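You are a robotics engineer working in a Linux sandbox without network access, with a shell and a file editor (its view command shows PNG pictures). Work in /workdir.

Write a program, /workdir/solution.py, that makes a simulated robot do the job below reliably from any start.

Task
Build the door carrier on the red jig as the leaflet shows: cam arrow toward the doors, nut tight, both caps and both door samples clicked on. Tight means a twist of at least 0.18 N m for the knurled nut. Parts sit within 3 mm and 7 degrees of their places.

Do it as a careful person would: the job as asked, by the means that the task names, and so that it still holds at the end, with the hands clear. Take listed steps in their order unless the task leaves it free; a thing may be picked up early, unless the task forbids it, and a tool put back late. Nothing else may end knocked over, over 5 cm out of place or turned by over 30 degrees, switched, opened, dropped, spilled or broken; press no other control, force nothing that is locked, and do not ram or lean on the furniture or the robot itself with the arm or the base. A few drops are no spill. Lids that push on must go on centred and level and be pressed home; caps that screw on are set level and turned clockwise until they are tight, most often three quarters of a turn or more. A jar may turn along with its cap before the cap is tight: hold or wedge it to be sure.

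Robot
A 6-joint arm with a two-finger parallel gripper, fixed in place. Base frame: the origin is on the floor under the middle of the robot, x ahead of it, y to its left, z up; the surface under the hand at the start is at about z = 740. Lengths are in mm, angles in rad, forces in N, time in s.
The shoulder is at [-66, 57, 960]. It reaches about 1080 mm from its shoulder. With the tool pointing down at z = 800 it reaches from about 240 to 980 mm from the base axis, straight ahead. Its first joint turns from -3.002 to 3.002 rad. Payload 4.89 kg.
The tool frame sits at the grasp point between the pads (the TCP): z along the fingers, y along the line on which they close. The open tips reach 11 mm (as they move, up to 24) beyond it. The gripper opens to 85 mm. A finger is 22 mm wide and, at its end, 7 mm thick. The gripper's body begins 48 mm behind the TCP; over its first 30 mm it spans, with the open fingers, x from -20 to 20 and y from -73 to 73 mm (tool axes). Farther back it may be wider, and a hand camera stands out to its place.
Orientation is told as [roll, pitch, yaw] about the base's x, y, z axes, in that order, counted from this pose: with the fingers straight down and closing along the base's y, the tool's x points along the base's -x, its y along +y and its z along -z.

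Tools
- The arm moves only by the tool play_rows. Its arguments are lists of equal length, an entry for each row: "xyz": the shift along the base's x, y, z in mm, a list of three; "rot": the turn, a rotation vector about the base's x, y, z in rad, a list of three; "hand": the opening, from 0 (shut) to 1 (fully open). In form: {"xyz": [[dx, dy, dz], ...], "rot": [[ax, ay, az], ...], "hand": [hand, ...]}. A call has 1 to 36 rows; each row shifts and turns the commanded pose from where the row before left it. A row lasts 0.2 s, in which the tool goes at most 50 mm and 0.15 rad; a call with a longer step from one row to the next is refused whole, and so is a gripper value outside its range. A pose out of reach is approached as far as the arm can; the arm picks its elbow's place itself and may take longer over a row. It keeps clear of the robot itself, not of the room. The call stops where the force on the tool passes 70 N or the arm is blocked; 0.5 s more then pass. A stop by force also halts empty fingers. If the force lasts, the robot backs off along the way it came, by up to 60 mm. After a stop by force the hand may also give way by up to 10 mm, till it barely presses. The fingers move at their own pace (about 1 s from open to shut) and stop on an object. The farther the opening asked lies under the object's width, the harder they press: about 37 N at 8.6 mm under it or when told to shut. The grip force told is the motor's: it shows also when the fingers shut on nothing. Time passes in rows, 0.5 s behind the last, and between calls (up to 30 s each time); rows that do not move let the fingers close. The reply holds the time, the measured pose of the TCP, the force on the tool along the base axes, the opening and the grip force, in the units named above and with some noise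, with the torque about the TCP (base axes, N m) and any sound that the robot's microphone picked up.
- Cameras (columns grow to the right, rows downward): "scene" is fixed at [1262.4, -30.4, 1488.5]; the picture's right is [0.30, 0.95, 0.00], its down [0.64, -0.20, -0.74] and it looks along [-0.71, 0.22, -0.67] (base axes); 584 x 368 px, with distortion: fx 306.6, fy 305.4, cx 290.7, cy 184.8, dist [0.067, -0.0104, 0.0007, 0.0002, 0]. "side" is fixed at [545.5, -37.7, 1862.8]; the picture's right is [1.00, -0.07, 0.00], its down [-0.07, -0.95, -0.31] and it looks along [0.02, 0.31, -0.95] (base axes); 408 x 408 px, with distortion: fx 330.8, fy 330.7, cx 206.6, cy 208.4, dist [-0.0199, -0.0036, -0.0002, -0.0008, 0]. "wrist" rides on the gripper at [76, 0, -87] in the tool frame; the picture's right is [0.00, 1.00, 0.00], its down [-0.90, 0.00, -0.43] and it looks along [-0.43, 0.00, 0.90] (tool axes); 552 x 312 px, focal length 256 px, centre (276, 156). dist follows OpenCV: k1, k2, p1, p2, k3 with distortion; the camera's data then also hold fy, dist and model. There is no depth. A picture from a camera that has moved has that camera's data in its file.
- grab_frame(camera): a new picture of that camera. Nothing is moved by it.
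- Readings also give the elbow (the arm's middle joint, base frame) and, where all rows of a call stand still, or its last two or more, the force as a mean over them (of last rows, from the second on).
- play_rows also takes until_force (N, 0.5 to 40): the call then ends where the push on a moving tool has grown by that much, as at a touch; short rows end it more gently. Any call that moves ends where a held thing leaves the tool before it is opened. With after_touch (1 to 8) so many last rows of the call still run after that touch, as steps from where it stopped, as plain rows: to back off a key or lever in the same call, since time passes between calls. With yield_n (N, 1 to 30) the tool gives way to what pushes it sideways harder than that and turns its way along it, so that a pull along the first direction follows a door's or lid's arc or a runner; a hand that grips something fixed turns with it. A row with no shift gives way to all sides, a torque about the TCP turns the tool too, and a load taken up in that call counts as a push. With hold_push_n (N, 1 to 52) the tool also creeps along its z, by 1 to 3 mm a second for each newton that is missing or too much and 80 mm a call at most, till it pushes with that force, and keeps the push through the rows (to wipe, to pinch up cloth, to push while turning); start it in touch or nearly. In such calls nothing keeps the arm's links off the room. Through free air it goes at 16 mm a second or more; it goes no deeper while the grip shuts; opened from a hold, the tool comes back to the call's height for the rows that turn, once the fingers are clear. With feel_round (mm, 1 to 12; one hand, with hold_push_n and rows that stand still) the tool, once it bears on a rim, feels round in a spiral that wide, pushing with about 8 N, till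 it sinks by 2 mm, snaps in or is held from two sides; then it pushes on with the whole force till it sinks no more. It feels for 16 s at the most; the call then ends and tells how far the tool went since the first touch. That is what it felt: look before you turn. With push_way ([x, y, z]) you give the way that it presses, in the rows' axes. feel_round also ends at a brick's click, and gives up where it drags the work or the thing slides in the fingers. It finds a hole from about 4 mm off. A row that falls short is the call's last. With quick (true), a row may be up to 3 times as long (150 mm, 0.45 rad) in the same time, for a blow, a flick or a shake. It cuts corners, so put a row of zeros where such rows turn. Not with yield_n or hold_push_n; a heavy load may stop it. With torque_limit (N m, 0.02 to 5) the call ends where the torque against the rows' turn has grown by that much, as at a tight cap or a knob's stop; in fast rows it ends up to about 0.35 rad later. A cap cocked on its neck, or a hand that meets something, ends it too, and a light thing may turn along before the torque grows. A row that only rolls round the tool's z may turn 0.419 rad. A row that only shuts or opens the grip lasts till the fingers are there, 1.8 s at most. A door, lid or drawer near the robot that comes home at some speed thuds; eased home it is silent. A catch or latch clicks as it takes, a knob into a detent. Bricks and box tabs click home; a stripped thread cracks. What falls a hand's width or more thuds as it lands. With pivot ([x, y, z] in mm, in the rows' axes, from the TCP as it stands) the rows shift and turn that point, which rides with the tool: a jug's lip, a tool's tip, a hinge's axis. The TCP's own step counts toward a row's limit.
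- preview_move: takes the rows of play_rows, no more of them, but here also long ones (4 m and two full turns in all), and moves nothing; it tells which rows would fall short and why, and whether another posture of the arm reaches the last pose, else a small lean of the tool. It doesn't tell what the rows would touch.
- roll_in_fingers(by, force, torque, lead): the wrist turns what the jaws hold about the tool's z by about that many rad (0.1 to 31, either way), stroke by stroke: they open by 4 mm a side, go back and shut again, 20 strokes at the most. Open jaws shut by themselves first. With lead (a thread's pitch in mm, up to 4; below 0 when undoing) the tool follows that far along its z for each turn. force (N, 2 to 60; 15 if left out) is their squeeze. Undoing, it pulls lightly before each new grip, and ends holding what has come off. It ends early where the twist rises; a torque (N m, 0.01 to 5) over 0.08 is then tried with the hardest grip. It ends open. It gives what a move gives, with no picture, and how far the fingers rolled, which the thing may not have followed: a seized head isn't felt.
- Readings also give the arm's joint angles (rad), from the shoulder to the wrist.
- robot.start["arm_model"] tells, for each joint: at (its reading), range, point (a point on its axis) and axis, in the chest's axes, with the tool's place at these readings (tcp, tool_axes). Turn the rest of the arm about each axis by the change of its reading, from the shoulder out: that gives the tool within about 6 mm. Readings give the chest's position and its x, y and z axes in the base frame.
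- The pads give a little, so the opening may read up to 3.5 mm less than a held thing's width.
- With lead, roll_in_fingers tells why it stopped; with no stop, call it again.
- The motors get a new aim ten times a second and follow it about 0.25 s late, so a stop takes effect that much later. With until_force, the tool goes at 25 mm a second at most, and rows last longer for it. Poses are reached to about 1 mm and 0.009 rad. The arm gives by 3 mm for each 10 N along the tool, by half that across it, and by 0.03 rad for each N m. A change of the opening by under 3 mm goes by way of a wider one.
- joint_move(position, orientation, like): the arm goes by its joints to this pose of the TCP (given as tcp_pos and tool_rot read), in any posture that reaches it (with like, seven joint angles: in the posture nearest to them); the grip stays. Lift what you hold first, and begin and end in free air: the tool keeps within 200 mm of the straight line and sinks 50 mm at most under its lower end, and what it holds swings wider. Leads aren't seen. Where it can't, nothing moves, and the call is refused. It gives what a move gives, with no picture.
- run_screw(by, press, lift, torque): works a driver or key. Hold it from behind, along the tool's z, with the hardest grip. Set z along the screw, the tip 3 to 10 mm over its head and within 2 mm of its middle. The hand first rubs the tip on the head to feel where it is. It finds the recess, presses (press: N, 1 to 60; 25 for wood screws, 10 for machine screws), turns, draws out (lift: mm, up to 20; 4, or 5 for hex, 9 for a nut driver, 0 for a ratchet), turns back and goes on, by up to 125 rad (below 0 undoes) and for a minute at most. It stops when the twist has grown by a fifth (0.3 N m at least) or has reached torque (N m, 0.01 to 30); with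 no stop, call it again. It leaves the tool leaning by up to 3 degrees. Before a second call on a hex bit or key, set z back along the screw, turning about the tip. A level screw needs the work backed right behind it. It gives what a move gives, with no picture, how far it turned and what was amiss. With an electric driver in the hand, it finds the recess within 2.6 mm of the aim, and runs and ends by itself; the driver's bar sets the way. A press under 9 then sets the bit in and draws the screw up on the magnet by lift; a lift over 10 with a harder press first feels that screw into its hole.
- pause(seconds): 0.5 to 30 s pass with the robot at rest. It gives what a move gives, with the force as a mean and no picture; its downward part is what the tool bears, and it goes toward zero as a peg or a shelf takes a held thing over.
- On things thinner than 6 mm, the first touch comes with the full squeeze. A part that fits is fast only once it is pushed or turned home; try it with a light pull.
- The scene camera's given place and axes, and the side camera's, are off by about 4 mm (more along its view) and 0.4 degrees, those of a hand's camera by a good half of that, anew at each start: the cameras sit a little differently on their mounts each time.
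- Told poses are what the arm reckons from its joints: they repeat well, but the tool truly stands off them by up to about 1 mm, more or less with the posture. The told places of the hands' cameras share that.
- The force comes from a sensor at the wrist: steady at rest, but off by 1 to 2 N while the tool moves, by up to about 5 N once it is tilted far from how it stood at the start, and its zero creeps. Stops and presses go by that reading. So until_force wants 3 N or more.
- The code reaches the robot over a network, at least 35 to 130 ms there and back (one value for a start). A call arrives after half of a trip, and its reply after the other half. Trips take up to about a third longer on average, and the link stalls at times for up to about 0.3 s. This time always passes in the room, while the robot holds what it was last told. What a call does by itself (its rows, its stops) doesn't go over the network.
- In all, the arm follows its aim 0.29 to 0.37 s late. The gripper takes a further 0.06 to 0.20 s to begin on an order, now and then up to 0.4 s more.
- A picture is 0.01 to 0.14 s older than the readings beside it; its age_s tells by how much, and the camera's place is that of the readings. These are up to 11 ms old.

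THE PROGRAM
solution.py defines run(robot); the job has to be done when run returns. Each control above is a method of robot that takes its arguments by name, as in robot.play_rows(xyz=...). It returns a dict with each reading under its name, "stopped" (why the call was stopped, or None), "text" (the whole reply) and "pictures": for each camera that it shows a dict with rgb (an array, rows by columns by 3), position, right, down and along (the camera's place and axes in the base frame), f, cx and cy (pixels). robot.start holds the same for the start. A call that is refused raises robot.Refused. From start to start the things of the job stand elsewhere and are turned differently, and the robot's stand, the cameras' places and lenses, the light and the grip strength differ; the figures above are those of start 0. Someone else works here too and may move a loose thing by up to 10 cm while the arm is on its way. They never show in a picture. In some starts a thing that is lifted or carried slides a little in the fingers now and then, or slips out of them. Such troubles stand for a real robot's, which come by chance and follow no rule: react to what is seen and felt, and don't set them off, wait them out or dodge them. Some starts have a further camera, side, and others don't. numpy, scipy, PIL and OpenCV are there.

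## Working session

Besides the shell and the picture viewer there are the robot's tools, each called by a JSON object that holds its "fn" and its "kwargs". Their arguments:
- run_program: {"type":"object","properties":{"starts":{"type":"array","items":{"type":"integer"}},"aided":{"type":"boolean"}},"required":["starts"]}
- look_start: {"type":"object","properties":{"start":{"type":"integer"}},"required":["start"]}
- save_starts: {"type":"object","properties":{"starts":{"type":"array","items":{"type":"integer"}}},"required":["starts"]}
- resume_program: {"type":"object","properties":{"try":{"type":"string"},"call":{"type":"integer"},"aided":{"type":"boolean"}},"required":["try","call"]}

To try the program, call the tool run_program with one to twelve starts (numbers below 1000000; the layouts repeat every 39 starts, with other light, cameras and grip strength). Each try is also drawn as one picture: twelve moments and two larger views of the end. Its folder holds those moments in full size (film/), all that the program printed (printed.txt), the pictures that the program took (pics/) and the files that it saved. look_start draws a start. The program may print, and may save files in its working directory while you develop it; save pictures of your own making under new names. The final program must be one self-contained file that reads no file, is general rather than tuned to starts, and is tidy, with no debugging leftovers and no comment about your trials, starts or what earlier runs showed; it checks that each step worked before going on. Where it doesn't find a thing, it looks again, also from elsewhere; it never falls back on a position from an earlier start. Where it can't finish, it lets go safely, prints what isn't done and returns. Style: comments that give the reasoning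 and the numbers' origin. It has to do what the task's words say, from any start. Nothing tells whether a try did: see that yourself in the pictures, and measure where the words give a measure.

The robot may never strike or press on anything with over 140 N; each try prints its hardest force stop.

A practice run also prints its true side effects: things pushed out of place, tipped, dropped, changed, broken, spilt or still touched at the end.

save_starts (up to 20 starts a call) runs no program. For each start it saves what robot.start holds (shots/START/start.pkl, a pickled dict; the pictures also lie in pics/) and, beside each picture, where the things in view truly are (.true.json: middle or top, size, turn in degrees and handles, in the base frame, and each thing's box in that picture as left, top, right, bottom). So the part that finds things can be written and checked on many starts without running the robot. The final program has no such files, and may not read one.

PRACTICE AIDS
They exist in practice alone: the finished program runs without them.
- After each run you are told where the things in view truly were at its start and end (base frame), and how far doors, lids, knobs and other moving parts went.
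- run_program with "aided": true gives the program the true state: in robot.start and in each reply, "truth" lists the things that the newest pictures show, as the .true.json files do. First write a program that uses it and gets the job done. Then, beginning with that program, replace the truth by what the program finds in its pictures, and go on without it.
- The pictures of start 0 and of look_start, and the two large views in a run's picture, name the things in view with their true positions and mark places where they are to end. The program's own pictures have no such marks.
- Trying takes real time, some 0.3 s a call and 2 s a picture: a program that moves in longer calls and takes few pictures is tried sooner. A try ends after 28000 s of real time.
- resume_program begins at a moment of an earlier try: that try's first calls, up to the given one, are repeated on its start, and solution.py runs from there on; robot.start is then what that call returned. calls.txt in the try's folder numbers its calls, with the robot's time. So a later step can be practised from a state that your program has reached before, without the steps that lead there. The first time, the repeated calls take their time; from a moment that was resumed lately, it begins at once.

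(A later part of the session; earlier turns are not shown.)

{"fn": "run_program", "kwargs": {"starts": [187,184,159,160,166,169,183,193,186,158,180,170]}}

```text
start 187: the program ran to its end; ended at 1053 s after 380 calls; force stops 0; side effects: none; picture: runs/028_start187/film.png
truly, at the start (base frame, mm): carrier jig middle [552.0, 566.0, 809.0], turned -45.0 degrees; carrier arm middle [289.0, 663.0, 791.0], turned -130.0 degrees; damper middle [346.0, 635.0, 749.0], turned 45.0 degrees; pivot bush middle [295.0, 498.0, 744.0], turned 105.0 degrees; left door holder middle [127.0, 710.0, 765.0], turned 140.0 degrees; carrier arm middle [653.0, 319.0, 791.0], turned -136.0 degrees; damper middle [529.0, 210.0, 747.0], turned -96.0 degrees; pivot bush middle [768.0, 487.0, 752.0], turned -1.0 degrees; right door holder middle [711.0, 161.0, 765.0], turned 134.0 degrees; cam middle [454.0, 903.0, 746.0], turned 146.0 degrees; pivot cap middle [219.0, 726.0, 759.0], turned 76.0 degrees; door sample middle [271.0, 849.0, 802.0], turned -130.0 degrees; pivot cap middle [518.0, 276.0, 747.0], turned 172.0 degrees; door sample middle [839.0, 315.0, 802.0], turned 44.0 degrees; knurled nut middle [878.0, 215.0, 747.0], turned -133.0 degrees; parts board middle [251.0, 742.0, 762.0], turned -40.0 degrees
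truly, at the end (base frame, mm): carrier jig middle [552.0, 565.0, 809.0], turned -45.0 degrees; carrier arm middle [455.0, 601.0, 847.0], turned 179.0 degrees; damper middle [591.0, 660.0, 849.0], turned 135.0 degrees; pivot bush middle [586.0, 378.0, 835.0], turned -168.0 degrees; left door holder middle [371.0, 581.0, 852.0], turned 0.0 degrees; carrier arm middle [586.0, 468.0, 847.0], turned -90.0 degrees; damper middle [646.0, 604.0, 849.0], turned -45.0 degrees; pivot bush middle [365.0, 602.0, 835.0], turned -133.0 degrees; right door holder middle [565.0, 385.0, 852.0], turned -91.0 degrees; cam middle [582.0, 596.0, 859.0], turned -45.0 degrees; pivot cap middle [364.0, 602.0, 874.0], turned 137.0 degrees; door sample middle [365.0, 524.0, 814.0], turned 0.0 degrees; pivot cap middle [586.0, 378.0, 874.0], turned -166.0 degrees; door sample middle [508.0, 379.0, 814.0], turned -91.0 degrees; knurled nut middle [587.0, 600.0, 872.0], turned 137.0 degrees; leaflet middle [757.0, 727.0, 873.0], turned -51.0 degrees
The door carrier is built.
cpu 89

start 184: the program ran to its end; ended at 985 s after 401 calls; force stops 0; side effects: none; picture: runs/028_start184/film.png
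truly, at the start (base frame, mm): carrier jig middle [740.0, -240.0, 809.0], turned -90.0 degrees; carrier arm middle [629.0, 36.0, 791.0], turned -176.0 degrees; damper middle [514.0, 87.0, 761.0], turned 16.0 degrees; pivot bush middle [815.0, 42.0, 756.0], turned -111.0 degrees; left door holder middle [550.0, 185.0, 765.0], turned 94.0 degrees; carrier arm middle [633.0, -504.0, 791.0], turned -176.0 degrees; damper middle [567.0, -265.0, 749.0], turned -104.0 degrees; pivot bush middle [519.0, -352.0, 744.0], turned 162.0 degrees; right door holder middle [576.0, -663.0, 765.0], turned 94.0 degrees; cam middle [917.0, 66.0, 746.0], turned 119.0 degrees; pivot cap middle [731.0, 100.0, 759.0], turned -63.0 degrees; door sample middle [750.0, 179.0, 802.0], turned -176.0 degrees; pivot cap middle [472.0, -446.0, 747.0], turned 45.0 degrees; door sample middle [773.0, -627.0, 802.0], turned 4.0 degrees; knurled nut middle [852.0, -463.0, 747.0], turned -169.0 degrees
truly, at the end (base frame, mm): carrier jig middle [740.0, -240.0, 809.0], turned -90.0 degrees; carrier arm middle [697.0, -146.0, 847.0], turned 135.0 degrees; damper middle [834.0, -202.0, 849.0], turned 90.0 degrees; pivot bush middle [634.0, -82.0, 835.0], turned -112.0 degrees; left door holder middle [624.0, -102.0, 852.0], turned -44.0 degrees; carrier arm middle [697.0, -333.0, 847.0], turned -135.0 degrees; damper middle [835.0, -280.0, 849.0], turned -90.0 degrees; pivot bush middle [634.0, -397.0, 835.0], turned 29.0 degrees; right door holder middle [623.0, -378.0, 852.0], turned -135.0 degrees; cam middle [783.0, -241.0, 859.0], turned -90.0 degrees; pivot cap middle [633.0, -82.0, 874.0], turned -130.0 degrees; door sample middle [579.0, -138.0, 814.0], turned -44.0 degrees; pivot cap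 middle [633.0, -397.0, 874.0], turned 46.0 degrees; door sample middle [578.0, -341.0, 814.0], turned -135.0 degrees; knurled nut middle [790.0, -240.0, 872.0], turned -66.0 degrees; leaflet middle [1025.0, -218.0, 873.0], turned -89.0 degrees
right arm: the arm is not seen in its seat
The door carrier is built.
cpu 93

start 159: the program ran to its end; ended at 972 s after 379 calls; force stops 0; side effects: none; picture: runs/028_start159/film.png
truly, at the start (base frame, mm): carrier jig middle [552.0, 425.0, 809.0], turned -45.0 degrees; carrier arm middle [265.0, 536.0, 791.0], turned -134.0 degrees; damper middle [398.0, 674.0, 761.0], turned 22.0 degrees; pivot bush middle [307.0, 652.0, 756.0], turned 26.0 degrees; left door holder middle [107.0, 595.0, 765.0], turned 136.0 degrees; carrier arm middle [649.0, 183.0, 791.0], turned -135.0 degrees; damper middle [475.0, 148.0, 749.0], turned 129.0 degrees; pivot bush middle [826.0, 8.0, 744.0], turned 151.0 degrees; right door holder middle [711.0, 26.0, 765.0], turned 135.0 degrees; cam middle [518.0, 792.0, 746.0], turned -104.0 degrees; pivot cap middle [238.0, 379.0, 747.0], turned -1.0 degrees; door sample middle [261.0, 723.0, 802.0], turned -134.0 degrees; pivot cap middle [899.0, 109.0, 747.0], turned 63.0 degrees; door sample middle [836.0, 182.0, 802.0], turned 45.0 degrees; knurled nut middle [767.0, 357.0, 755.0], turned -71.0 degrees; parts board middle [732.0, 152.0, 762.0], turned -45.0 degrees
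truly, at the end (base frame, mm): carrier jig middle [552.0, 425.0, 809.0], turned -45.0 degrees; carrier arm middle [455.0, 460.0, 847.0], turned 180.0 degrees; damper middle [591.0, 520.0, 849.0], turned 135.0 degrees; pivot bush middle [365.0, 460.0, 835.0], turned -64.0 degrees; left door holder middle [371.0, 439.0, 852.0], turned 0.0 degrees; carrier arm middle [588.0, 327.0, 847.0], turned -90.0 degrees; damper middle [646.0, 464.0, 849.0], turned -46.0 degrees; pivot bush middle [588.0, 237.0, 835.0], turned 151.0 degrees; right door holder middle [567.0, 244.0, 852.0], turned -89.0 degrees; cam middle [582.0, 454.0, 859.0], turned -45.0 degrees; pivot cap middle [588.0, 237.0, 874.0], turned -2.0 degrees; door sample middle [365.0, 382.0, 814.0], turned 0.0 degrees; pivot cap middle [365.0, 460.0, 874.0], turned 93.0 degrees; door sample middle [509.0, 237.0, 814.0], turned -89.0 degrees; knurled nut middle [587.0, 460.0, 872.0], turned -159.0 degrees; leaflet middle [788.0, 572.0, 873.0], turned -37.0 degrees
left holder: the left holder is not where it was
The door carrier is built.
cpu 91

start 160: the program ran to its end; ended at 861 s after 292 calls; force stops 0; side effects: none; picture: runs/028_start160/film.png
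truly, at the start (base frame, mm): carrier jig middle [574.0, 401.0, 809.0], turned 47.0 degrees; carrier arm middle [377.0, 521.0, 791.0], turned -140.0 degrees; damper middle [324.0, 548.0, 761.0], turned -171.0 degrees; pivot bush middle [492.0, 574.0, 756.0], turned 22.0 degrees; left door holder middle [226.0, 597.0, 765.0], turned 130.0 degrees; carrier arm middle [723.0, 176.0, 791.0], turned -133.0 degrees; damper middle [722.0, 276.0, 749.0], turned 14.0 degrees; pivot bush middle [715.0, 23.0, 756.0], turned -72.0 degrees; right door holder middle [789.0, 22.0, 765.0], turned 137.0 degrees; cam middle [530.0, 663.0, 755.0], turned -164.0 degrees; pivot cap middle [211.0, 704.0, 747.0], turned -138.0 degrees; door sample middle [394.0, 707.0, 802.0], turned -140.0 degrees; pivot cap middle [950.0, 292.0, 747.0], turned 28.0 degrees; door sample middle [910.0, 182.0, 802.0], turned 47.0 degrees; knurled nut middle [910.0, 330.0, 747.0], turned 132.0 degrees; parts board middle [806.0, 148.0, 762.0], turned -43.0 degrees
truly, at the end (base frame, mm): carrier jig middle [574.0, 401.0, 809.0], turned 47.0 degrees; carrier arm middle [542.0, 304.0, 847.0], turned -88.0 degrees; damper middle [478.0, 437.0, 849.0], turned -133.0 degrees; pivot bush middle [760.0, 441.0, 835.0], turned -127.0 degrees; left door holder middle [226.0, 597.0, 765.0], turned 130.0 degrees; carrier arm middle [669.0, 438.0, 847.0], turned 2.0 degrees; damper middle [533.0, 495.0, 849.0], turned 47.0 degrees; pivot bush middle [545.0, 214.0, 835.0], turned -85.0 degrees; right door holder middle [857.0, 393.0, 753.0], turned 54.0 degrees; cam middle [544.0, 430.0, 859.0], turned 47.0 degrees; pivot cap middle [211.0, 704.0, 747.0], turned -138.0 degrees; door sample middle [394.0, 707.0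, 802.0], turned -140.0 degrees; pivot cap middle [950.0, 292.0, 747.0], turned 28.0 degrees; door sample middle [910.0, 182.0, 802.0], turned 47.0 degrees; knurled nut middle [538.0, 435.0, 872.0], turned 91.0 degrees; leaflet middle [809.0, 639.0, 873.0], turned -50.0 degrees
right holder: the right holder slipped out of the fingers
right holder: no grip takes the right holder to its seat
right holder: no grip takes the right holder to its seat
right holder: no grip takes the right holder to its seat
right holder: no grip takes the right holder to its seat
right holder: no grip takes the right holder to its seat
right holder: no grip takes the right holder to its seat
right holder: no grip takes the right holder to its seat
Giving up: the right holder did not work out in 8 attempts. Not done: right holder, left holder, right cap, left cap, right door, left door.
cpu 125

start 166: the program ran to its end; ended at 1242 s after 456 calls; force stops 0; side effects: none; picture: runs/028_start166/film.png
truly, at the start (base frame, mm): carrier jig middle [579.0, 364.0, 809.0], turned 129.0 degrees; carrier arm middle [380.0, 522.0, 791.0], turned -135.0 degrees; damper middle [357.0, 559.0, 761.0], turned 48.0 degrees; pivot bush middle [337.0, 339.0, 744.0], turned 32.0 degrees; left door holder middle [224.0, 584.0, 765.0], turned 135.0 degrees; carrier arm middle [720.0, 183.0, 791.0], turned -135.0 degrees; damper middle [639.0, 40.0, 749.0], turned -46.0 degrees; pivot bush middle [931.0, 1.0, 744.0], turned -68.0 degrees; right door holder middle [782.0, 26.0, 765.0], turned 135.0 degrees; cam middle [504.0, 636.0, 758.0], turned -167.0 degrees; pivot cap middle [255.0, 720.0, 747.0], turned -56.0 degrees; door sample middle [380.0, 709.0, 802.0], turned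 -135.0 degrees; pivot cap middle [571.0, 129.0, 747.0], turned -116.0 degrees; door sample middle [907.0, 182.0, 802.0], turned 45.0 degrees; knurled nut middle [675.0, 517.0, 747.0], turned -157.0 degrees
truly, at the end (base frame, mm): carrier jig middle [578.0, 364.0, 809.0], turned 129.0 degrees; carrier arm middle [553.0, 464.0, 847.0], turned 84.0 degrees; damper middle [480.0, 335.0, 849.0], turned 129.0 degrees; pivot bush middle [563.0, 554.0, 835.0], turned -111.0 degrees; left door holder middle [755.0, 329.0, 852.0], turned 174.0 degrees; carrier arm middle [670.0, 318.0, 847.0], turned -6.0 degrees; damper middle [529.0, 274.0, 849.0], turned -51.0 degrees; pivot bush middle [760.0, 308.0, 835.0], turned -179.0 degrees; right door holder middle [583.0, 545.0, 852.0], turned 84.0 degrees; cam middle [545.0, 336.0, 859.0], turned 128.0 degrees; pivot cap middle [760.0, 308.0, 874.0], turned 149.0 degrees; door sample middle [641.0, 546.0, 814.0], turned 84.0 degrees; pivot cap middle [563.0, 554.0, 874.0], turned 119.0 degrees; door sample middle [768.0, 385.0, 814.0], turned 174.0 degrees; knurled nut middle [540.0, 333.0, 872.0], turned 56.0 degrees; parts board middle [803.0, 152.0, 762.0], turned -45.0 degrees
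truly, parts that move: brown mailer front wall turns from 90 (shut) to 0 (open) degrees: 0 at the start, 0 to 0 on the way, 0 at the end
The door carrier is built.
cpu 121

start 169: the program ran to its end; ended at 1063 s after 403 calls; force stops 0; side effects: none; picture: runs/028_start169/film.png
truly, at the start (base frame, mm): carrier jig middle [552.0, 425.0, 809.0], turned -45.0 degrees; carrier arm middle [310.0, 522.0, 791.0], turned -135.0 degrees; damper middle [250.0, 781.0, 747.0], turned -150.0 degrees; pivot bush middle [124.0, 662.0, 744.0], turned 108.0 degrees; left door holder middle [153.0, 584.0, 765.0], turned 135.0 degrees; carrier arm middle [649.0, 183.0, 791.0], turned -135.0 degrees; damper middle [416.0, 269.0, 749.0], turned -30.0 degrees; pivot bush middle [760.0, 355.0, 751.0], turned 57.0 degrees; right door holder middle [711.0, 26.0, 765.0], turned 135.0 degrees; cam middle [324.0, 355.0, 746.0], turned 66.0 degrees; pivot cap middle [169.0, 704.0, 747.0], turned 73.0 degrees; door sample middle [309.0, 709.0, 802.0], turned -135.0 degrees; pivot cap middle [730.0, 195.0, 759.0], turned 152.0 degrees; door sample middle [836.0, 182.0, 802.0], turned 45.0 degrees; knurled nut middle [934.0, 141.0, 747.0], turned 25.0 degrees; parts board middle [732.0, 152.0, 762.0], turned -45.0 degrees
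truly, at the end (base frame, mm): carrier jig middle [552.0, 425.0, 809.0], turned -45.0 degrees; carrier arm middle [454.0, 460.0, 847.0], turned 180.0 degrees; damper middle [590.0, 520.0, 849.0], turned 135.0 degrees; pivot bush middle [586.0, 239.0, 835.0], turned -162.0 degrees; left door holder middle [371.0, 440.0, 852.0], turned 0.0 degrees; carrier arm middle [587.0, 328.0, 847.0], turned -90.0 degrees; damper middle [646.0, 464.0, 849.0], turned -45.0 degrees; pivot bush middle [364.0, 461.0, 835.0], turned -74.0 degrees; right door holder middle [566.0, 245.0, 852.0], turned -90.0 degrees; cam middle [581.0, 455.0, 859.0], turned -45.0 degrees; pivot cap middle [364.0, 461.0, 874.0], turned 162.0 degrees; door sample middle [365.0, 383.0, 814.0], turned 0.0 degrees; pivot cap middle [587.0, 238.0, 874.0], turned 166.0 degrees; door sample middle [508.0, 238.0, 814.0], turned -90.0 degrees; knurled nut middle [587.0, 460.0, 872.0], turned -82.0 degrees; leaflet middle [797.0, 576.0, 873.0], turned -35.0 degrees
nut: the nut slipped out of the fingers
The door carrier is built.
cpu 100

start 183: the program ran to its end; ended at 1043 s after 398 calls; force stops 0; side effects: none; picture: runs/028_start183/film.png
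truly, at the start (base frame, mm): carrier jig middle [623.0, 425.0, 809.0], turned -45.0 degrees; carrier arm middle [350.0, 520.0, 791.0], turned -135.0 degrees; damper middle [418.0, 307.0, 749.0], turned -44.0 degrees; pivot bush middle [240.0, 539.0, 756.0], turned -69.0 degrees; left door holder middle [193.0, 581.0, 765.0], turned 135.0 degrees; carrier arm middle [720.0, 183.0, 791.0], turned -135.0 degrees; damper middle [874.0, 361.0, 747.0], turned 123.0 degrees; pivot bush middle [931.0, 105.0, 751.0], turned -25.0 degrees; right door holder middle [782.0, 26.0, 765.0], turned 135.0 degrees; cam middle [581.0, 789.0, 746.0], turned 152.0 degrees; pivot cap middle [464.0, 558.0, 750.0], turned 40.0 degrees; door sample middle [349.0, 707.0, 802.0], turned -135.0 degrees; pivot cap middle [944.0, 63.0, 747.0], turned 135.0 degrees; door sample middle [907.0, 182.0, 802.0], turned 45.0 degrees; knurled nut middle [804.0, 151.0, 759.0], turned -122.0 degrees; parts board middle [320.0, 603.0, 762.0], turned -45.0 degrees
truly, at the end (base frame, mm): carrier jig middle [623.0, 425.0, 809.0], turned -45.0 degrees; carrier arm middle [526.0, 460.0, 847.0], turned 180.0 degrees; damper middle [717.0, 464.0, 849.0], turned -44.0 degrees; pivot bush middle [435.0, 461.0, 835.0], turned -70.0 degrees; left door holder middle [442.0, 440.0, 852.0], turned 0.0 degrees; carrier arm middle [658.0, 328.0, 847.0], turned -90.0 degrees; damper middle [662.0, 519.0, 849.0], turned 135.0 degrees; pivot bush middle [658.0, 237.0, 835.0], turned 87.0 degrees; right door holder middle [637.0, 244.0, 852.0], turned -92.0 degrees; cam middle [653.0, 455.0, 859.0], turned -45.0 degrees; pivot cap middle [435.0, 461.0, 874.0], turned -172.0 degrees; door sample middle [436.0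, 382.0, 814.0], turned 0.0 degrees; pivot cap middle [658.0, 237.0, 874.0], turned 135.0 degrees; door sample middle [579.0, 240.0, 814.0], turned -92.0 degrees; knurled nut middle [658.0, 460.0, 872.0], turned -114.0 degrees; leaflet middle [833.0, 638.0, 873.0], turned -43.0 degrees
The door carrier is built.
cpu 98

start 193: the program ran to its end; ended at 1335 s after 515 calls; force stops 0; side effects: none; picture: runs/028_start193/film.png
truly, at the start (base frame, mm): carrier jig middle [552.0, 495.0, 809.0], turned -45.0 degrees; carrier arm middle [310.0, 593.0, 791.0], turned -135.0 degrees; damper middle [209.0, 790.0, 749.0], turned -116.0 degrees; pivot bush middle [109.0, 725.0, 744.0], turned -37.0 degrees; left door holder middle [153.0, 654.0, 765.0], turned 135.0 degrees; carrier arm middle [649.0, 253.0, 791.0], turned -135.0 degrees; damper middle [423.0, 370.0, 749.0], turned 167.0 degrees; pivot bush middle [611.0, 281.0, 753.0], turned -137.0 degrees; right door holder middle [711.0, 97.0, 765.0], turned 135.0 degrees; cam middle [188.0, 579.0, 758.0], turned -158.0 degrees; pivot cap middle [324.0, 532.0, 750.0], turned -139.0 degrees; door sample middle [309.0, 780.0, 802.0], turned -135.0 degrees; pivot cap middle [517.0, 166.0, 747.0], turned -15.0 degrees; door sample middle [836.0, 253.0, 802.0], turned 45.0 degrees; knurled nut middle [836.0, 110.0, 747.0], turned 113.0 degrees
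truly, at the end (base frame, mm): carrier jig middle [551.0, 495.0, 809.0], turned -45.0 degrees; carrier arm middle [455.0, 531.0, 847.0], turned 179.0 degrees; damper middle [590.0, 590.0, 849.0], turned 135.0 degrees; pivot bush middle [585.0, 308.0, 835.0], turned 20.0 degrees; left door holder middle [371.0, 512.0, 852.0], turned -1.0 degrees; carrier arm middle [586.0, 398.0, 847.0], turned -91.0 degrees; damper middle [646.0, 534.0, 849.0], turned -45.0 degrees; pivot bush middle [365.0, 533.0, 835.0], turned -49.0 degrees; right door holder middle [564.0, 314.0, 852.0], turned -90.0 degrees; cam middle [582.0, 525.0, 859.0], turned -46.0 degrees; pivot cap middle [365.0, 533.0, 874.0], turned -8.0 degrees; door sample middle [364.0, 454.0, 814.0], turned -1.0 degrees; pivot cap middle [585.0, 307.0, 874.0], turned 7.0 degrees; door sample middle [506.0, 308.0, 814.0], turned -90.0 degrees; knurled nut middle [587.0, 530.0, 872.0], turned 173.0 degrees; leaflet middle [825.0, 624.0, 873.0], turned -29.0 degrees
right holder: the right holder is not seen in its seat
The door carrier is built.
cpu 146

start 186: the program ran to its end; ended at 922 s after 351 calls; force stops 0; side effects: none; picture: runs/028_start186/film.png
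truly, at the start (base frame, mm): carrier jig middle [552.0, 566.0, 809.0], turned -45.0 degrees; carrier arm middle [331.0, 655.0, 791.0], turned -134.0 degrees; damper middle [244.0, 683.0, 761.0], turned -38.0 degrees; pivot bush middle [174.0, 579.0, 744.0], turned -23.0 degrees; left door holder middle [174.0, 716.0, 765.0], turned 136.0 degrees; carrier arm middle [675.0, 302.0, 791.0], turned -139.0 degrees; damper middle [550.0, 346.0, 749.0], turned -69.0 degrees; pivot bush middle [575.0, 211.0, 751.0], turned 66.0 degrees; right door holder middle [727.0, 142.0, 765.0], turned 131.0 degrees; cam middle [415.0, 430.0, 746.0], turned 73.0 degrees; pivot cap middle [237.0, 531.0, 747.0], turned 69.0 degrees; door sample middle [329.0, 842.0, 802.0], turned -134.0 degrees; pivot cap middle [662.0, 154.0, 759.0], turned 103.0 degrees; door sample middle [862.0, 290.0, 802.0], turned 41.0 degrees; knurled nut middle [838.0, 433.0, 756.0], turned -77.0 degrees
truly, at the end (base frame, mm): carrier jig middle [552.0, 566.0, 809.0], turned -45.0 degrees; carrier arm middle [456.0, 602.0, 847.0], turned 180.0 degrees; damper middle [647.0, 605.0, 849.0], turned -44.0 degrees; pivot bush middle [366.0, 603.0, 835.0], turned -24.0 degrees; left door holder middle [372.0, 581.0, 852.0], turned 0.0 degrees; carrier arm middle [587.0, 469.0, 847.0], turned -90.0 degrees; damper middle [591.0, 661.0, 849.0], turned 135.0 degrees; pivot bush middle [587.0, 379.0, 835.0], turned 107.0 degrees; right door holder middle [566.0, 386.0, 852.0], turned -90.0 degrees; cam middle [582.0, 597.0, 859.0], turned -45.0 degrees; pivot cap middle [365.0, 602.0, 874.0], turned 83.0 degrees; door sample middle [366.0, 524.0, 814.0], turned 0.0 degrees; pivot cap middle [587.0, 379.0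, 874.0], turned 126.0 degrees; door sample middle [509.0, 380.0, 814.0], turned -90.0 degrees; knurled nut middle [587.0, 601.0, 872.0], turned -96.0 degrees; leaflet middle [654.0, 835.0, 873.0], turned -52.0 degrees
truly, parts that move: brown mailer front wall turns from 90 (shut) to 0 (open) degrees: 0 at the start, 0 to 0 on the way, 0 at the end; brown mailer right front ear turns from 90 (shut) to 0 (open) degrees: -0 at the start, -0 to -0 on the way, -0 at the end
The door carrier is built.
cpu 76

start 158: the program ran to its end; ended at 980 s after 383 calls; force stops 0; side effects: none; picture: runs/028_start158/film.png
truly, at the start (base frame, mm): carrier jig middle [626.0, 463.0, 809.0], turned -134.0 degrees; carrier arm middle [380.0, 593.0, 791.0], turned -135.0 degrees; damper middle [271.0, 825.0, 749.0], turned 91.0 degrees; pivot bush middle [400.0, 551.0, 751.0], turned -147.0 degrees; left door holder middle [224.0, 655.0, 765.0], turned 135.0 degrees; carrier arm middle [720.0, 254.0, 791.0], turned -135.0 degrees; damper middle [731.0, 338.0, 749.0], turned 40.0 degrees; pivot bush middle [665.0, 257.0, 751.0], turned 29.0 degrees; right door holder middle [782.0, 97.0, 765.0], turned 135.0 degrees; cam middle [519.0, 727.0, 758.0], turned 63.0 degrees; pivot cap middle [358.0, 497.0, 747.0], turned 47.0 degrees; door sample middle [380.0, 780.0, 802.0], turned -135.0 degrees; pivot cap middle [894.0, 72.0, 747.0], turned -94.0 degrees; door sample middle [907.0, 253.0, 802.0], turned 45.0 degrees; knurled nut middle [840.0, 434.0, 754.0], turned -141.0 degrees; parts board middle [802.0, 223.0, 762.0], turned -45.0 degrees
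truly, at the end (base frame, mm): carrier jig middle [626.0, 463.0, 809.0], turned -134.0 degrees; carrier arm middle [659.0, 560.0, 847.0], turned 91.0 degrees; damper middle [667.0, 370.0, 849.0], turned -135.0 degrees; pivot bush middle [439.0, 424.0, 835.0], turned -102.0 degrees; left door holder middle [637.0, 644.0, 852.0], turned -89.0 degrees; carrier arm middle [530.0, 426.0, 847.0], turned -179.0 degrees; damper middle [721.0, 427.0, 849.0], turned 46.0 degrees; right door holder middle [446.0, 445.0, 852.0], turned -179.0 degrees; cam middle [657.0, 433.0, 859.0], turned -134.0 degrees; pivot cap middle [439.0, 424.0, 874.0], turned 138.0 degrees; door sample middle [438.0, 502.0, 814.0], turned -179.0 degrees; pivot cap middle [657.0, 651.0, 874.0], turned 56.0 degrees; door sample middle [579.0, 650.0, 814.0], turned -89.0 degrees; knurled nut middle [662.0, 429.0, 872.0], turned -44.0 degrees; parts board middle [803.0, 223.0, 762.0], turned -45.0 degrees; leaflet middle [763.0, 748.0, 873.0], turned -47.0 degrees
The door carrier is built.
cpu 99

start 180: the program ran to its end; ended at 950 s after 351 calls; force stops 0; side effects: none; picture: runs/028_start180/film.png
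truly, at the start (base frame, mm): carrier jig middle [693.0, 495.0, 809.0], turned -45.0 degrees; carrier arm middle [451.0, 593.0, 791.0], turned -135.0 degrees; damper middle [305.0, 773.0, 749.0], turned 39.0 degrees; pivot bush middle [502.0, 586.0, 752.0], turned 11.0 degrees; left door holder middle [295.0, 654.0, 765.0], turned 135.0 degrees; carrier arm middle [808.0, 262.0, 791.0], turned -141.0 degrees; damper middle [611.0, 302.0, 749.0], turned 50.0 degrees; pivot bush middle [645.0, 256.0, 744.0], turned 20.0 degrees; right door holder middle [852.0, 100.0, 765.0], turned 129.0 degrees; cam middle [469.0, 404.0, 746.0], turned -107.0 degrees; pivot cap middle [199.0, 672.0, 747.0], turned 81.0 degrees; door sample middle [451.0, 780.0, 802.0], turned -135.0 degrees; pivot cap middle [778.0, 45.0, 747.0], turned 47.0 degrees; door sample middle [993.0, 241.0, 802.0], turned 39.0 degrees; knurled nut middle [819.0, 147.0, 759.0], turned -80.0 degrees
truly, at the end (base frame, mm): carrier jig middle [693.0, 495.0, 809.0], turned -45.0 degrees; carrier arm middle [596.0, 531.0, 847.0], turned 180.0 degrees; damper middle [732.0, 590.0, 849.0], turned 135.0 degrees; pivot bush middle [506.0, 532.0, 835.0], turned -105.0 degrees; left door holder middle [512.0, 511.0, 852.0], turned 0.0 degrees; carrier arm middle [728.0, 399.0, 847.0], turned -90.0 degrees; damper middle [788.0, 533.0, 849.0], turned -45.0 degrees; pivot bush middle [728.0, 309.0, 835.0], turned 110.0 degrees; right door holder middle [706.0, 316.0, 852.0], turned -91.0 degrees; cam middle [724.0, 525.0, 859.0], turned -45.0 degrees; pivot cap middle [506.0, 532.0, 874.0], turned 155.0 degrees; door sample middle [506.0, 454.0, 814.0], turned 0.0 degrees; pivot cap middle [727.0, 309.0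, 874.0], turned 70.0 degrees; door sample middle [649.0, 311.0, 814.0], turned -91.0 degrees; knurled nut middle [728.0, 530.0, 872.0], turned -41.0 degrees; leaflet middle [893.0, 697.0, 873.0], turned -55.0 degrees
truly, parts that move: brown mailer left front ear turns from 90 (shut) to 0 (open) degrees: -0 at the start, -0 to -0 on the way, -0 at the end; brown mailer right front ear turns from 90 (shut) to 0 (open) degrees: -0 at the start, -0 to -0 on the way, -0 at the end; brown mailer front wall turns from 90 (shut) to 0 (open) degrees: 0 at the start, 0 to 0 on the way, 0 at the end
The door carrier is built.
cpu 76

start 170: the program ran to its end; ended at 972 s after 361 calls; force stops 0; side effects: none; picture: runs/028_start170/film.png
truly, at the start (base frame, mm): carrier jig middle [587.0, 460.0, 809.0], turned -45.0 degrees; carrier arm middle [336.0, 564.0, 791.0], turned -134.0 degrees; damper middle [284.0, 432.0, 749.0], turned -168.0 degrees; pivot bush middle [407.0, 339.0, 744.0], turned 26.0 degrees; left door holder middle [178.0, 622.0, 765.0], turned 136.0 degrees; carrier arm middle [685.0, 218.0, 791.0], turned -135.0 degrees; damper middle [451.0, 280.0, 749.0], turned 163.0 degrees; pivot bush middle [566.0, 118.0, 744.0], turned 57.0 degrees; right door holder middle [746.0, 61.0, 765.0], turned 135.0 degrees; cam middle [460.0, 735.0, 755.0], turned -178.0 degrees; pivot cap middle [275.0, 567.0, 759.0], turned 179.0 degrees; door sample middle [331.0, 751.0, 802.0], turned -134.0 degrees; pivot cap middle [725.0, 130.0, 759.0], turned 4.0 degrees; door sample middle [872.0, 217.0, 802.0], turned 45.0 degrees; knurled nut middle [953.0, 284.0, 747.0], turned -139.0 degrees
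truly, at the end (base frame, mm): carrier jig middle [525.0, 421.0, 809.0], turned -44.0 degrees; carrier arm middle [427.0, 456.0, 847.0], turned -180.0 degrees; damper middle [562.0, 517.0, 849.0], turned 136.0 degrees; pivot bush middle [337.0, 455.0, 835.0], turned -4.0 degrees; left door holder middle [343.0, 434.0, 852.0], turned 1.0 degrees; carrier arm middle [561.0, 325.0, 847.0], turned -89.0 degrees; damper middle [619.0, 462.0, 849.0], turned -44.0 degrees; pivot bush middle [562.0, 235.0, 835.0], turned 88.0 degrees; right door holder middle [541.0, 241.0, 852.0], turned -89.0 degrees; cam middle [555.0, 452.0, 859.0], turned -44.0 degrees; pivot cap middle [337.0, 455.0, 874.0], turned -90.0 degrees; door sample middle [339.0, 377.0, 814.0], turned 1.0 degrees; pivot cap middle [562.0, 235.0, 874.0], turned 5.0 degrees; door sample middle [484.0, 233.0, 814.0], turned -89.0 degrees; knurled nut middle [559.0, 457.0, 872.0], turned -92.0 degrees; leaflet middle [777.0, 651.0, 873.0], turned -39.0 degrees
The door carrier is built.
cpu 86
```

```bash
cd /workdir/runs; sed -n '/===== right holder/,$p' 028_start160/log.txt | cut -c1-150 | head -50; ls 028_start160/ck 028_start160/film; echo; sed -n '/===== right arm/,/>> right arm: on/p' 028_start184/log.txt | grep -v "refit seated" | cut -c1-150
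```

```text
219 680/68 ===== right holder
219 680/68 PICK right holder cost 0.90 lean [0.0 0.0] w 44.80 [40.0 -6.5 25.8] open 57.80 to fetch [755.2 399.9 864.2]
222 686/68   refit take_hold right holder 0.59 315 [-0.3 0.1 0.0 0.0 0.0 -0.1] 
226 694/68   refit take_hold right holder 0.52 293 [-0.1 -0.1 0.0 0.0 -0.0 -0.3] 
226 694/68   held 45.20 [0.7 -0.2 -0.1 0.2 0.1 -0.0]
228 697/69    ! play_rows None stopped in row 21: the held thing left the tool; the commanded pose is now the measured one
228 703/69 >> right holder: the right holder slipped out of the fingers
228 703/69 STOCK
231 706/70   large right board 1 [806.8 146.8 740.0] -43.48
231 706/70   refit refind right board 0.89 130 [-0.5 -0.4 0.0 0.0 0.0 -0.1] 
231 706/70   refit refind right board 0.89 130 [0.0 0.0 0.0 0.0 0.0 -0.0] 
233 710/71   large jig 2 [538.6 434.6 740.0] 46.64
233 710/71   refit refind jig 0.80 542 [-0.3 -0.0 0.0 -0.0 0.0 0.0] 
233 710/71   refit refind jig 0.80 542 [0.2 -0.0 0.0 0.0 0.0 -0.1] 
235 715/72   locate right holder 1 0.09 0.30 lead 1.10 level 0 tilt 79.75 [827.8 391.9 786.3] 
237 720/74   locate right holder 2 0.11 0.39 lead 1.01 level 2 tilt 90.00 [808.1 385.8 801.2] 
237 720/79   spot right holder 2
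239 731/81   spot right holder 1 [845.0 410.0 740.0]
241 736/83   locate right holder 1 0.56 0.69 lead 5.23 level 2 tilt 0.00 [845.1 410.0 740.0] 
243 740/85   locate right holder 2 0.55 0.76 lead 5.94 level 2 tilt 0.00 [844.8 409.7 740.0] 
243 740/88 >> right holder: no grip takes the right holder to its seat
243 740/88 STOCK
246 750/88   large right board 1 [807.3 147.3 740.0] 136.58
246 750/88   refit refind right board 0.91 134 [0.5 0.4 0.0 0.0 0.0 0.1] 
246 750/88   refit refind right board 0.90 134 [0.0 0.0 0.0 0.0 0.0 -0.0] 
248 754/89   locate right holder 1 0.65 0.66 lead 9.00 level 2 tilt 0.00 [844.5 409.8 740.0] 
250 758/92   locate right holder 2 0.58 0.75 lead 9.00 level 2 tilt 0.00 [844.5 409.8 740.0] 
250 758/93 >> right holder: no grip takes the right holder to its seat
250 758/93 STOCK
253 766/93   large right board 1 [807.2 147.3 740.0] -43.44
253 766/93   refit refind right board 0.91 131 [-0.1 0.0 0.0 0.0 0.0 -0.0] 
253 766/93   refit refind right board 0.91 131 [0.0 -0.0 0.0 0.0 0.0 -0.0] 
255 769/95   large jig 2 [538.8 434.6 740.0] 46.59
255 769/95   refit refind jig 0.75 766 [-0.1 -0.1 0.0 0.0 -0.0 0.0] 
255 769/95   refit refind jig 0.75 767 [-0.0 -0.1 0.0 0.0 0.0 -0.0] 
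257 775/97   locate right holder 1 0.54 0.64 lead 5.33 level 2 tilt 0.00 [844.4 409.7 740.0] 
259 780/99   locate right holder 2 0.55 0.74 lead 7.42 level 2 tilt 0.00 [844.5 409.7 740.0] 
259 780/100 >> right holder: no grip takes the right holder to its seat
259 780/100 STOCK
262 788/101   large right board 1 [807.4 147.3 740.0] 136.60
262 788/101   refit refind right board 0.89 134 [0.2 0.1 0.0 0.0 0.0 0.0] 
262 788/101   refit refind right board 0.88 134 [0.0 0.0 0.0 0.0 0.0 -0.0] 
264 792/102   locate right holder 1 0.65 0.66 lead 6.66 level 2 tilt 0.00 [844.7 410.0 740.0] 
266 796/104   locate right holder 2 0.56 0.75 lead 9.00 level 2 tilt 0.00 [844.7 410.0 740.0] 
266 796/105 >> right holder: no grip takes the right holder to its seat
266 796/105 STOCK
269 803/106   large right board 1 [807.1 147.4 740.0] 136.59
269 803/106   refit refind right board 0.91 131 [-0.3 0.1 0.0 0.0 0.0 -0.0] 
269 803/106   refit refind right board 0.90 131 [0.0 -0.0 0.0 0.0 0.0 -0.0] 
271 807/107   large jig 2 [538.5 434.6 740.0] 46.60
028_start160/ck:
0.pkl
118.pkl
140.pkl
159.pkl
18.pkl
183.pkl
201.pkl
219.pkl
57.pkl
78.pkl
99.pkl

028_start160/film:
00_0s.png
01_38s.png
02_73s.png
03_112s.png
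04_161s.png
05_206s.png
06_246s.png
07_311s.png
08_389s.png
09_592s.png
10_703s.png
11_861s.png

52 130/40 ===== right arm
52 130/42 PICK arm cost 0.46 lean [0.0 0.0] w 36.00 [90.0 0.0 4.5] open 49.00 to fetch [698.2 -332.5 844.5]
55 139/42   refit take_hold arm 0.81 270 [1.1 0.6 -0.1 0.0 0.0 0.1] 
59 147/42   refit take_hold arm 0.77 102 [0.1 -0.0 0.3 0.0 -0.2 0.2] 
59 147/42   held 36.00 [-0.4 -0.2 -1.0 -0.1 -0.1 -0.1]
63 156/43   refit check_grip arm 0.69 102 [-0.1 -0.1 -0.1 0.0 -0.0 0.0] 
63 156/43   refit check_grip arm 0.87 102 [0.3 0.2 -0.2 0.5 -0.5 -0.1] 
63 156/43   refit check_grip arm 0.73 136 [0.5 0.3 -1.3 0.3 -0.1 -0.1] 
63 156/43   refit <genexpr> jig 0.77 199 [0.1 0.2 -0.0 0.0 0.0 0.0] 
63 156/43   refit <genexpr> jig 0.79 199 [0.1 0.6 -0.0 0.0 0.0 0.2] 
68 163/43   touch push_home [0.0 0.0 -24.0] True [1.9 1.4 -1.4]
69 180/43 INSERTED right arm True short 3.93 off [3.1 -0.7 3.9]  F [0.7 1.6 4.8]
74 187/43 SEATED right arm False 2 [-7.5 -5.4 20.4 5.9 -6.4 0.5] 
76 193/44   refit <genexpr> jig 0.71 649 [-0.0 -0.2 -0.0 -0.0 0.0 -0.0] 
76 193/44   refit <genexpr> jig 0.71 650 [-0.0 -0.3 -0.0 -0.0 -0.0 -0.1] 
76 193/44 SEATED right arm False 2 [-3.9 -7.8 16.0 5.6 -4.7 -0.7] 
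78 201/44   refit <genexpr> jig 0.77 152 [-0.3 0.3 0.0 -0.0 0.0 -0.0] 
78 201/44   refit <genexpr> jig 0.78 151 [-0.2 0.2 -0.0 -0.0 -0.0 -0.1] 
78 201/44 SEATED right arm False 2 [-7.1 -5.1 19.4 2.3 -9.1 -0.2] 
78 201/44 >> right arm: the arm is not seen in its seat
78 201/44 STOCK
81 205/45   large jig 1 [789.6 -240.8 740.0] -90.14
81 205/45   refit refind jig 0.75 733 [-0.4 -0.3 0.0 0.0 -0.0 -0.0] 
81 205/45   refit refind jig 0.75 733 [-0.0 -0.0 0.0 0.0 0.0 -0.0] 
83 208/46   large right board 2 [674.2 -582.1 740.0] 93.72
83 208/46   refit refind right board 0.88 181 [-0.5 0.0 0.0 0.0 0.0 -0.0] 
83 208/46   refit refind right board 0.89 181 [-0.0 -0.0 0.0 0.0 0.0 -0.0] 
85 212/50   locate arm 1 0.72 0.52 lead 3.93 level 1 tilt 8.29 [753.1 -275.7 857.7] 
87 218/54   locate arm 2 0.76 0.61 lead 3.52 level 1 tilt 8.75 [752.9 -274.8 860.3] 
87 218/61 PICK arm cost 0.50 lean [8.8 0.0] w 36.00 [90.0 0.0 4.5] open 49.00 to fetch [697.4 -332.5 844.5]
90 234/61   refit take_hold arm 0.76 268 [-0.1 -0.2 -0.4 0.0 0.5 0.1] 
94 241/61   refit take_hold arm 0.75 180 [1.0 0.1 -1.0 -0.5 0.4 -0.2] 
94 241/61   held 36.00 [1.0 0.5 1.8 -0.2 -0.4 0.1]
98 248/62   refit check_grip arm 0.71 180 [0.1 0.0 -0.1 0.0 -0.0 -0.0] 
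98 248/62   refit check_grip arm 0.75 184 [-0.4 -0.4 0.3 0.5 -0.4 -0.0] 
98 248/62   refit check_grip arm 0.76 184 [-0.4 -0.5 0.0 0.5 -0.3 -0.0] 
98 248/62   refit <genexpr> jig 0.82 178 [0.4 0.2 -0.0 0.0 0.0 0.0] 
98 248/62   refit <genexpr> jig 0.82 178 [0.4 0.2 -0.0 0.0 0.0 0.0] 
102 254/62   touch push_home [0.0 0.0 -24.4] True [0.9 0.0 -1.4]
102 254/62 INSERTED right arm True short 0.23 off [0.3 0.3 0.2]  F [0.9 0.0 -1.4]
107 261/62 SEATED right arm True 2 [0.1 -0.1 0.0 0.0 0.0 0.1] 
107 261/62 >> right arm: on
```

View /workdir/runs/028_start160/film.png

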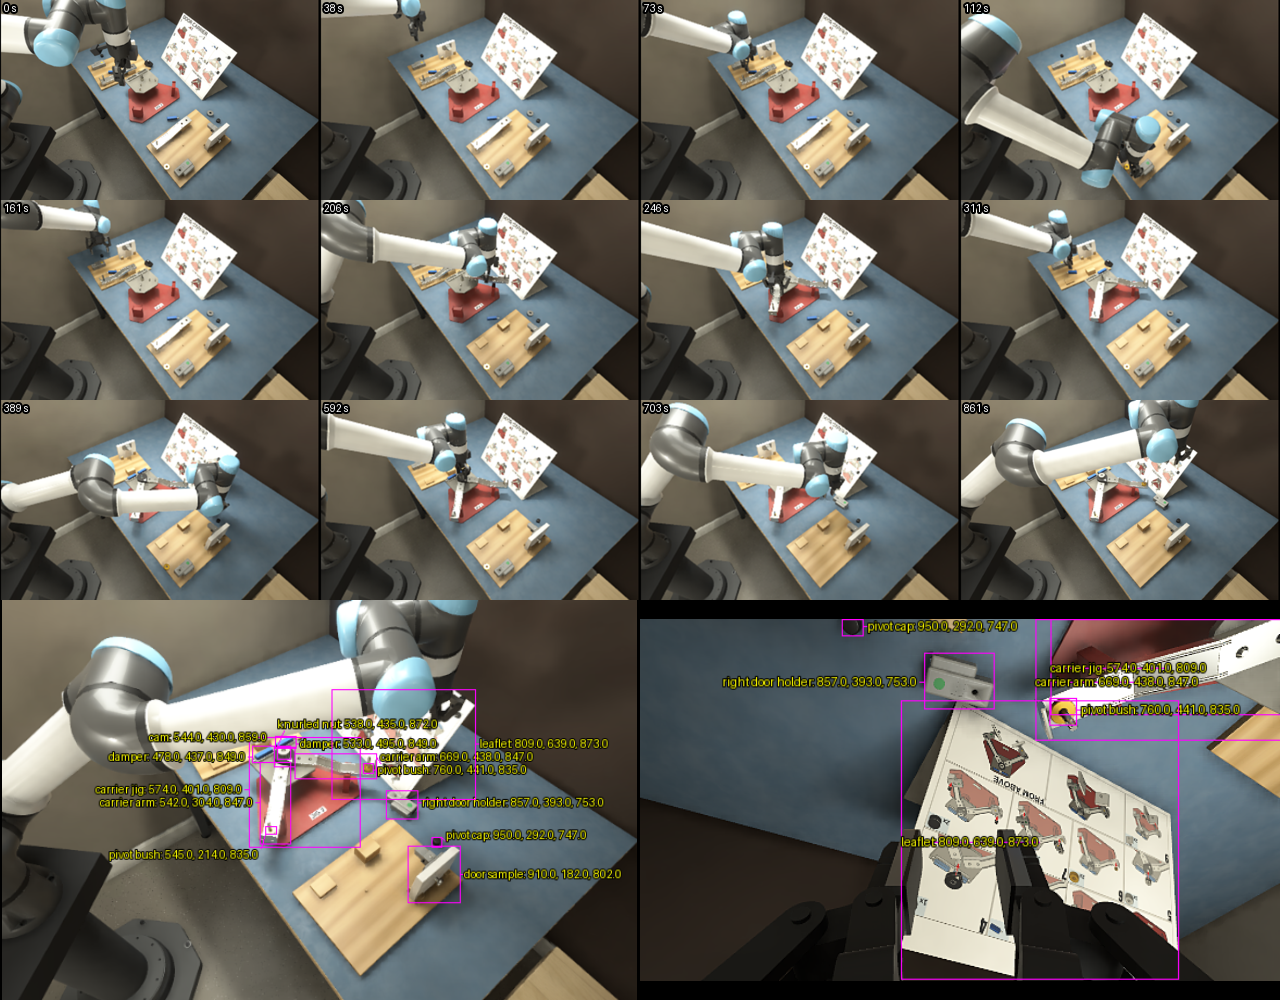

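```bash
cd /workdir/dev; sed -n 1,98p ../src/b_shapes.py; sed -n 133,152p ../src/b_shapes.py; cat rest2.py restall.py f_.sh
```

```text
# ======================================================================================
# The things of the job. Sizes in mm, measured on close pictures from several sides.
# Each shape's origin lies on its underside, under the hole or pin that locates it.
# ======================================================================================

def rod(r, x, y, z0, z1):
    return prism(circle(r, x, y, 16), z0, z1)


def pin(x, y, z0, z1):
    """An 8 mm pin whose last 4 mm taper."""
    return [rod(4, x, y, z0, z1 - 4), np.array([ring(circle(4, x, y, 16), z1 - 4), ring(circle(2.6, x, y, 16), z1)])]


def swept(profile, y0, y1):
    """A profile given in x and z, drawn out along y."""
    x, z = np.array(profile, float).T
    return np.array([np.c_[x, np.full(len(x), y), z] for y in (y0, y1)])


def rounded_box(x0, x1, y0, y1, z0, z1, r=2.5):
    """Rounded long edges count only where they form the outline, hence the fine facets."""
    a = rad([0, 22.5, 45, 67.5, 90])
    section = np.concatenate([np.c_[y + r * np.cos(a + k * np.pi / 2), z + r * np.sin(a + k * np.pi / 2)]
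                              for k, (y, z) in enumerate([(y1 - r, z1 - r), (y0 + r, z1 - r),
                                                          (y0 + r, z0 + r), (y1 - r, z0 + r)])])
    return np.array([np.c_[np.full(len(section), x), section] for x in (x0, x1)])


def on_top(outline, z):
    return ring(outline, z), Z


def arm_seat(side):
    """An arm's place on the jig: on pins 40 and 70 mm from the stud, 45 degrees off the middle."""
    return flat(0, 0, 100, rad(-90 + 45 * side)) @ flat(40, 0, 0)


JIG_LABEL = box(-25.5, 25.5, -150.1, -131, 10.8, 10.9)


def jig_shape():
    """Origin: on the table under the stud; the doors come at -y, the dampers at +y."""
    solids = [prism(mirrored([(129.8, -165), (169.7, -110), (60.5, 64)]), 0, 10.9),
              prism(mirrored([(44.8, -75.2), (74.7, -45.3), (74.7, 61.4)]), 92.6, 99.9),
              box(-6.8, 6.8, -6.8, 6.8, 99.9, 122.1), rod(4.75, 0, 0, 122.1, 138.5),
              box(-61.8, 61.8, 33.6, 55.8, 99.9, 108.4)]
    marks = [(JIG_LABEL[1], Z)]
    for side in (-1, 1):
        marks.append(on_top(rect(7.4 * side, 58.7 * side, 37.2, 52.1), 108.4))
        on_arm = pin(0, 0, -0.1, 17.1) + pin(30, 0, -0.1, 17.1) + [
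            box(120.6, 138.2, -24.6, 24.6, -89.1, -22.5),
            box(120.6, 138.2, 18.6, 24.6, -22.5, -16), box(120.6, 138.2, -24.6, -18.6, -22.5, -16)]
        solids += [apply(arm_seat(side), s) for s in on_arm]
    return Shape(solids, marks, bulk=[rod(22, 0, 0, 10.9, 92.6)], step=4)


def board_shape(side):
    """side is +1 for the right board and -1 for the left, its mirror image."""
    fittings = [box(-97, -61, 11, 59, 12, 44), box(-97, -61, -129, -78, 12, 22), rod(3, -6.5, -30.5, 12, 18)]
    fittings += [box(x, x + 7, y, y + 16, 12, 33) for x in (53.5, 79) for y in (41, 133)]
    return Shape([box(-115, 115, -165, 165, 0, 12)], bulk=[s * (side, 1, 1) for s in fittings], step=6)


def holder_shape(side):
    """The socket opens toward +x; the side block of the right holder lies at -y."""
    mouth = np.array([(61.2, -11.1, 3.5), (61.2, 11.1, 3.5), (61.2, 11.1, 19.6), (61.2, -11.1, 19.6)])
    return Shape([rounded_box(-20.2, 61.2, -15.9, 15.9, 0, 27),
                  rounded_box(4, 59, -28.9, -15.9, 2.5, 23.2) * (1, side, 1)],
                 [on_top(circle(3.8), 27), on_top(circle(7, 45), 27), on_top(rect(14, 19.9, -8.4, 8.4), 27),
                  on_top(rect(23, 28.9, -8.4, 8.4), 27), (mouth, X)])


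def door_shape():
    """The panel's back lies at y = 0; the tongue points along +y, its middle at z = 86.5."""
    taper = np.array([[(-w, y, 86.5 - h), (w, y, 86.5 - h), (w, y, 86.5 + h), (-w, y, 86.5 + h)]
                      for w, y, h in ((10.25, 43.7, 7.5), (6.05, 50.1, 3.5))])
    plate = swept([(31.5, 95.3), (-31.5, 95.3), (-31.5, 70), (-24, 62), (24, 62), (31.5, 70)], 0, 4.6)
    knob = [swept(circle(4, 0, 43, 8), -29, -17.8), swept(circle(10, 0, 43, 12), -33.6, -29)]
    return Shape([box(-59.9, 59.9, -17.8, 0, 0, 99.8), plate, box(-12.5, 12.5, 4.6, 24.5, 75.5, 97.8),
                  box(-10.25, 10.25, 24.5, 43.7, 79, 94), taper], bulk=knob, step=3)


def cam_shape():
    """A disc drawn out to a nose along +x, which carries the arrow."""
    a = rad(np.linspace(53.5, 306.5, 27))
    outline = np.r_[28 * np.c_[np.cos(a), np.sin(a)], [(41.2, -1.6), (41.2, 1.6)]]
    return Shape([prism(outline, 0, 12)], [on_top(rect(-7.3, 7.3, -7.3, 7.3), 12),
                                           on_top([(21.7, -7.5), (38, 0), (21.7, 7.5)], 12)])


def washer_shape(r, height, hole):
    return Shape([prism(circle(r, n=32), 0, height)],
                 [on_top(circle(hole), height), (ring(circle(hole), 0), -Z)])


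@functools.lru_cache(None)
def rests(kind):
    """The turns (upright first) in which a part lies still: tipping it by 13 degrees lifts it."""
    shape, ups = SHAPES[kind], [Z]
    if shape.radius > 150:
        return [np.eye(4)]
    for up in -ConvexHull(shape.corners).equations[:, :3]:
        tipped = apply(pose(turn=turn_between(Z, up)), unit(ring(circle(np.tan(rad(13))), 1)))
        heights = ((shape.centre - shape.corners) @ np.r_[[up], tipped].T).max(0)
        like = [np.cos(np.arccos(u[2]) - np.arccos(np.clip(up[2], -1, 1))) if kind in ROUND else u @ up for u in ups]
        new = max(like) < np.cos(rad(15)) and (up[2] > -0.9 or kind not in TWO_FACED)
        if new and heights[0] < heights[1:].min() + 0.06:
            ups.append(unit(up))
    return [pose(turn=turn_between(up, Z)) for up in ups]


# The hand. Its camera sits in the tool frame as the robot's description gives it.
HAND_CAMERA = pose((75.6, 0, -87), np.array([(0, 1, 0), (-0.9027, 0, -0.4303), (-0.4303, 0, 0.9027)]).T)
FULL_OPENING = 85.0

"""rest2.py k ri,ri layouts: one rest, anywhere along the way from the part's place to its seat"""
from dry import *
def case(s,k,ri,rng):
    r,j=setup(s);W=j.world
    for t in W.things: t.doubtful=False
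    sh=j.planner.push(j.steps[-1:])
    if sh: W.move(j.scout.jig,shifted(j.scout.jig.T,sh[0]))
    for st in j.steps[:k]:
        t=min(W.loose(st.kind),key=lambda t:np.linalg.norm(t.middle-st.seat()[:3,3]));t.T=st.seat();t.built=True;st.part=t
    st=j.steps[k];t=W.loose(st.kind)[0];a,b=t.middle,st.seat()[:3,3]
    for o in W.loose(st.kind)[1:]: o.built=True
    for _ in range(500):
        x,y=(a+(b-a)*rng.random())[:2]+rng.normal(0,50,2)
        z=max(support_levels(W,[l for l in ledges(W,[t]) if l[0]<753],x,y,5))
        t.T=t.shape.lying(flat(0,0,0,rng.random()*7)@rests(t.kind)[ri],x,y,z);t.level=True
        if W.top[W.cells(np.array([x,y]))]>50 and min(gap_between(t.shape,shifted(t.T,Z),o) for o in W.things if o is not t)>0 and W.heights([12],[t])[0][W.cells(np.array([x,y]))]<790: break
    W.reserved=[Thing(s.kind,j.scout.jig.T@s.on_jig) for s in j.to_do]
    return r,j,st,t
if __name__=='__main__':
  k=int(sys.argv[1]);kind=leaflet_steps(None)[k].kind
  for ri in eval('['+sys.argv[2]+']'):
    for s in eval(sys.argv[3]):
        rng=np.random.default_rng(s);OUT.clear();t0=time.time();r,j,st,t=case(s,k,ri,rng)
        try: j.put_on(st)
        except Trouble as e: OUT.append('TROUBLE %s'%str(e)[:20])
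        print(s,kind,rests(kind)[ri][2,:3].round(1),'; '.join(o.replace(kind+' ','').replace('>table ','>') for o in OUT[:8]),OUT[-1] if len(OUT)>8 else '',r.worst or '','| cpu%d'%(time.time()-t0),flush=True)
"""every rest of every kind, on a free spot: can it be brought to its seat?"""
from dry import *
import dry
def case(s,k,ri,rng):
    r,j=setup(s);W=j.world
    for t in W.things: t.doubtful=False
    sh=j.planner.push(j.steps[-1:])
    if sh: W.move(j.scout.jig,shifted(j.scout.jig.T,sh[0]))
    for st in j.steps[:k]:
        t=min(W.loose(st.kind),key=lambda t:np.linalg.norm(t.middle-st.seat()[:3,3]));t.T=st.seat();t.built=True;st.part=t
    st=j.steps[k];t=W.loose(st.kind)[0]
    for o in W.loose(st.kind)[1:]: o.built=True
    x,y,z=j.planner.free_spots(t)[0].at;t.T=t.shape.lying(flat(0,0,0,rng.random()*7)@rests(t.kind)[ri],x,y,z);t.level=True
    return r,j,st,t
if __name__=='__main__':
  s=int(sys.argv[1]);rng=np.random.default_rng(s)
  for k in eval(sys.argv[2]):
    kind=leaflet_steps(None)[k].kind
    for ri,R in enumerate(rests(kind)):
        if ri==0: continue
        OUT.clear();t0=time.time();r,j,st,t=case(s,k,ri,rng)
        try: j.put_on(st)
        except Trouble as e: OUT.append('TROUBLE %s'%str(e)[:20])
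        print(kind,R[2,:3].round(1),'; '.join(o.replace(kind+' ','').replace('>table ','>') for o in OUT[:8]),OUT[-1] if len(OUT)>8 else '',r.worst or '','| cpu%d'%(time.time()-t0),flush=True)
cut -c1-170 | sed 's/np.float64//; s/PUSH [0-9]* l[0-9]* left 0.0; //; s/TROUBLE no grip takes the ../NOGRIP/'
```

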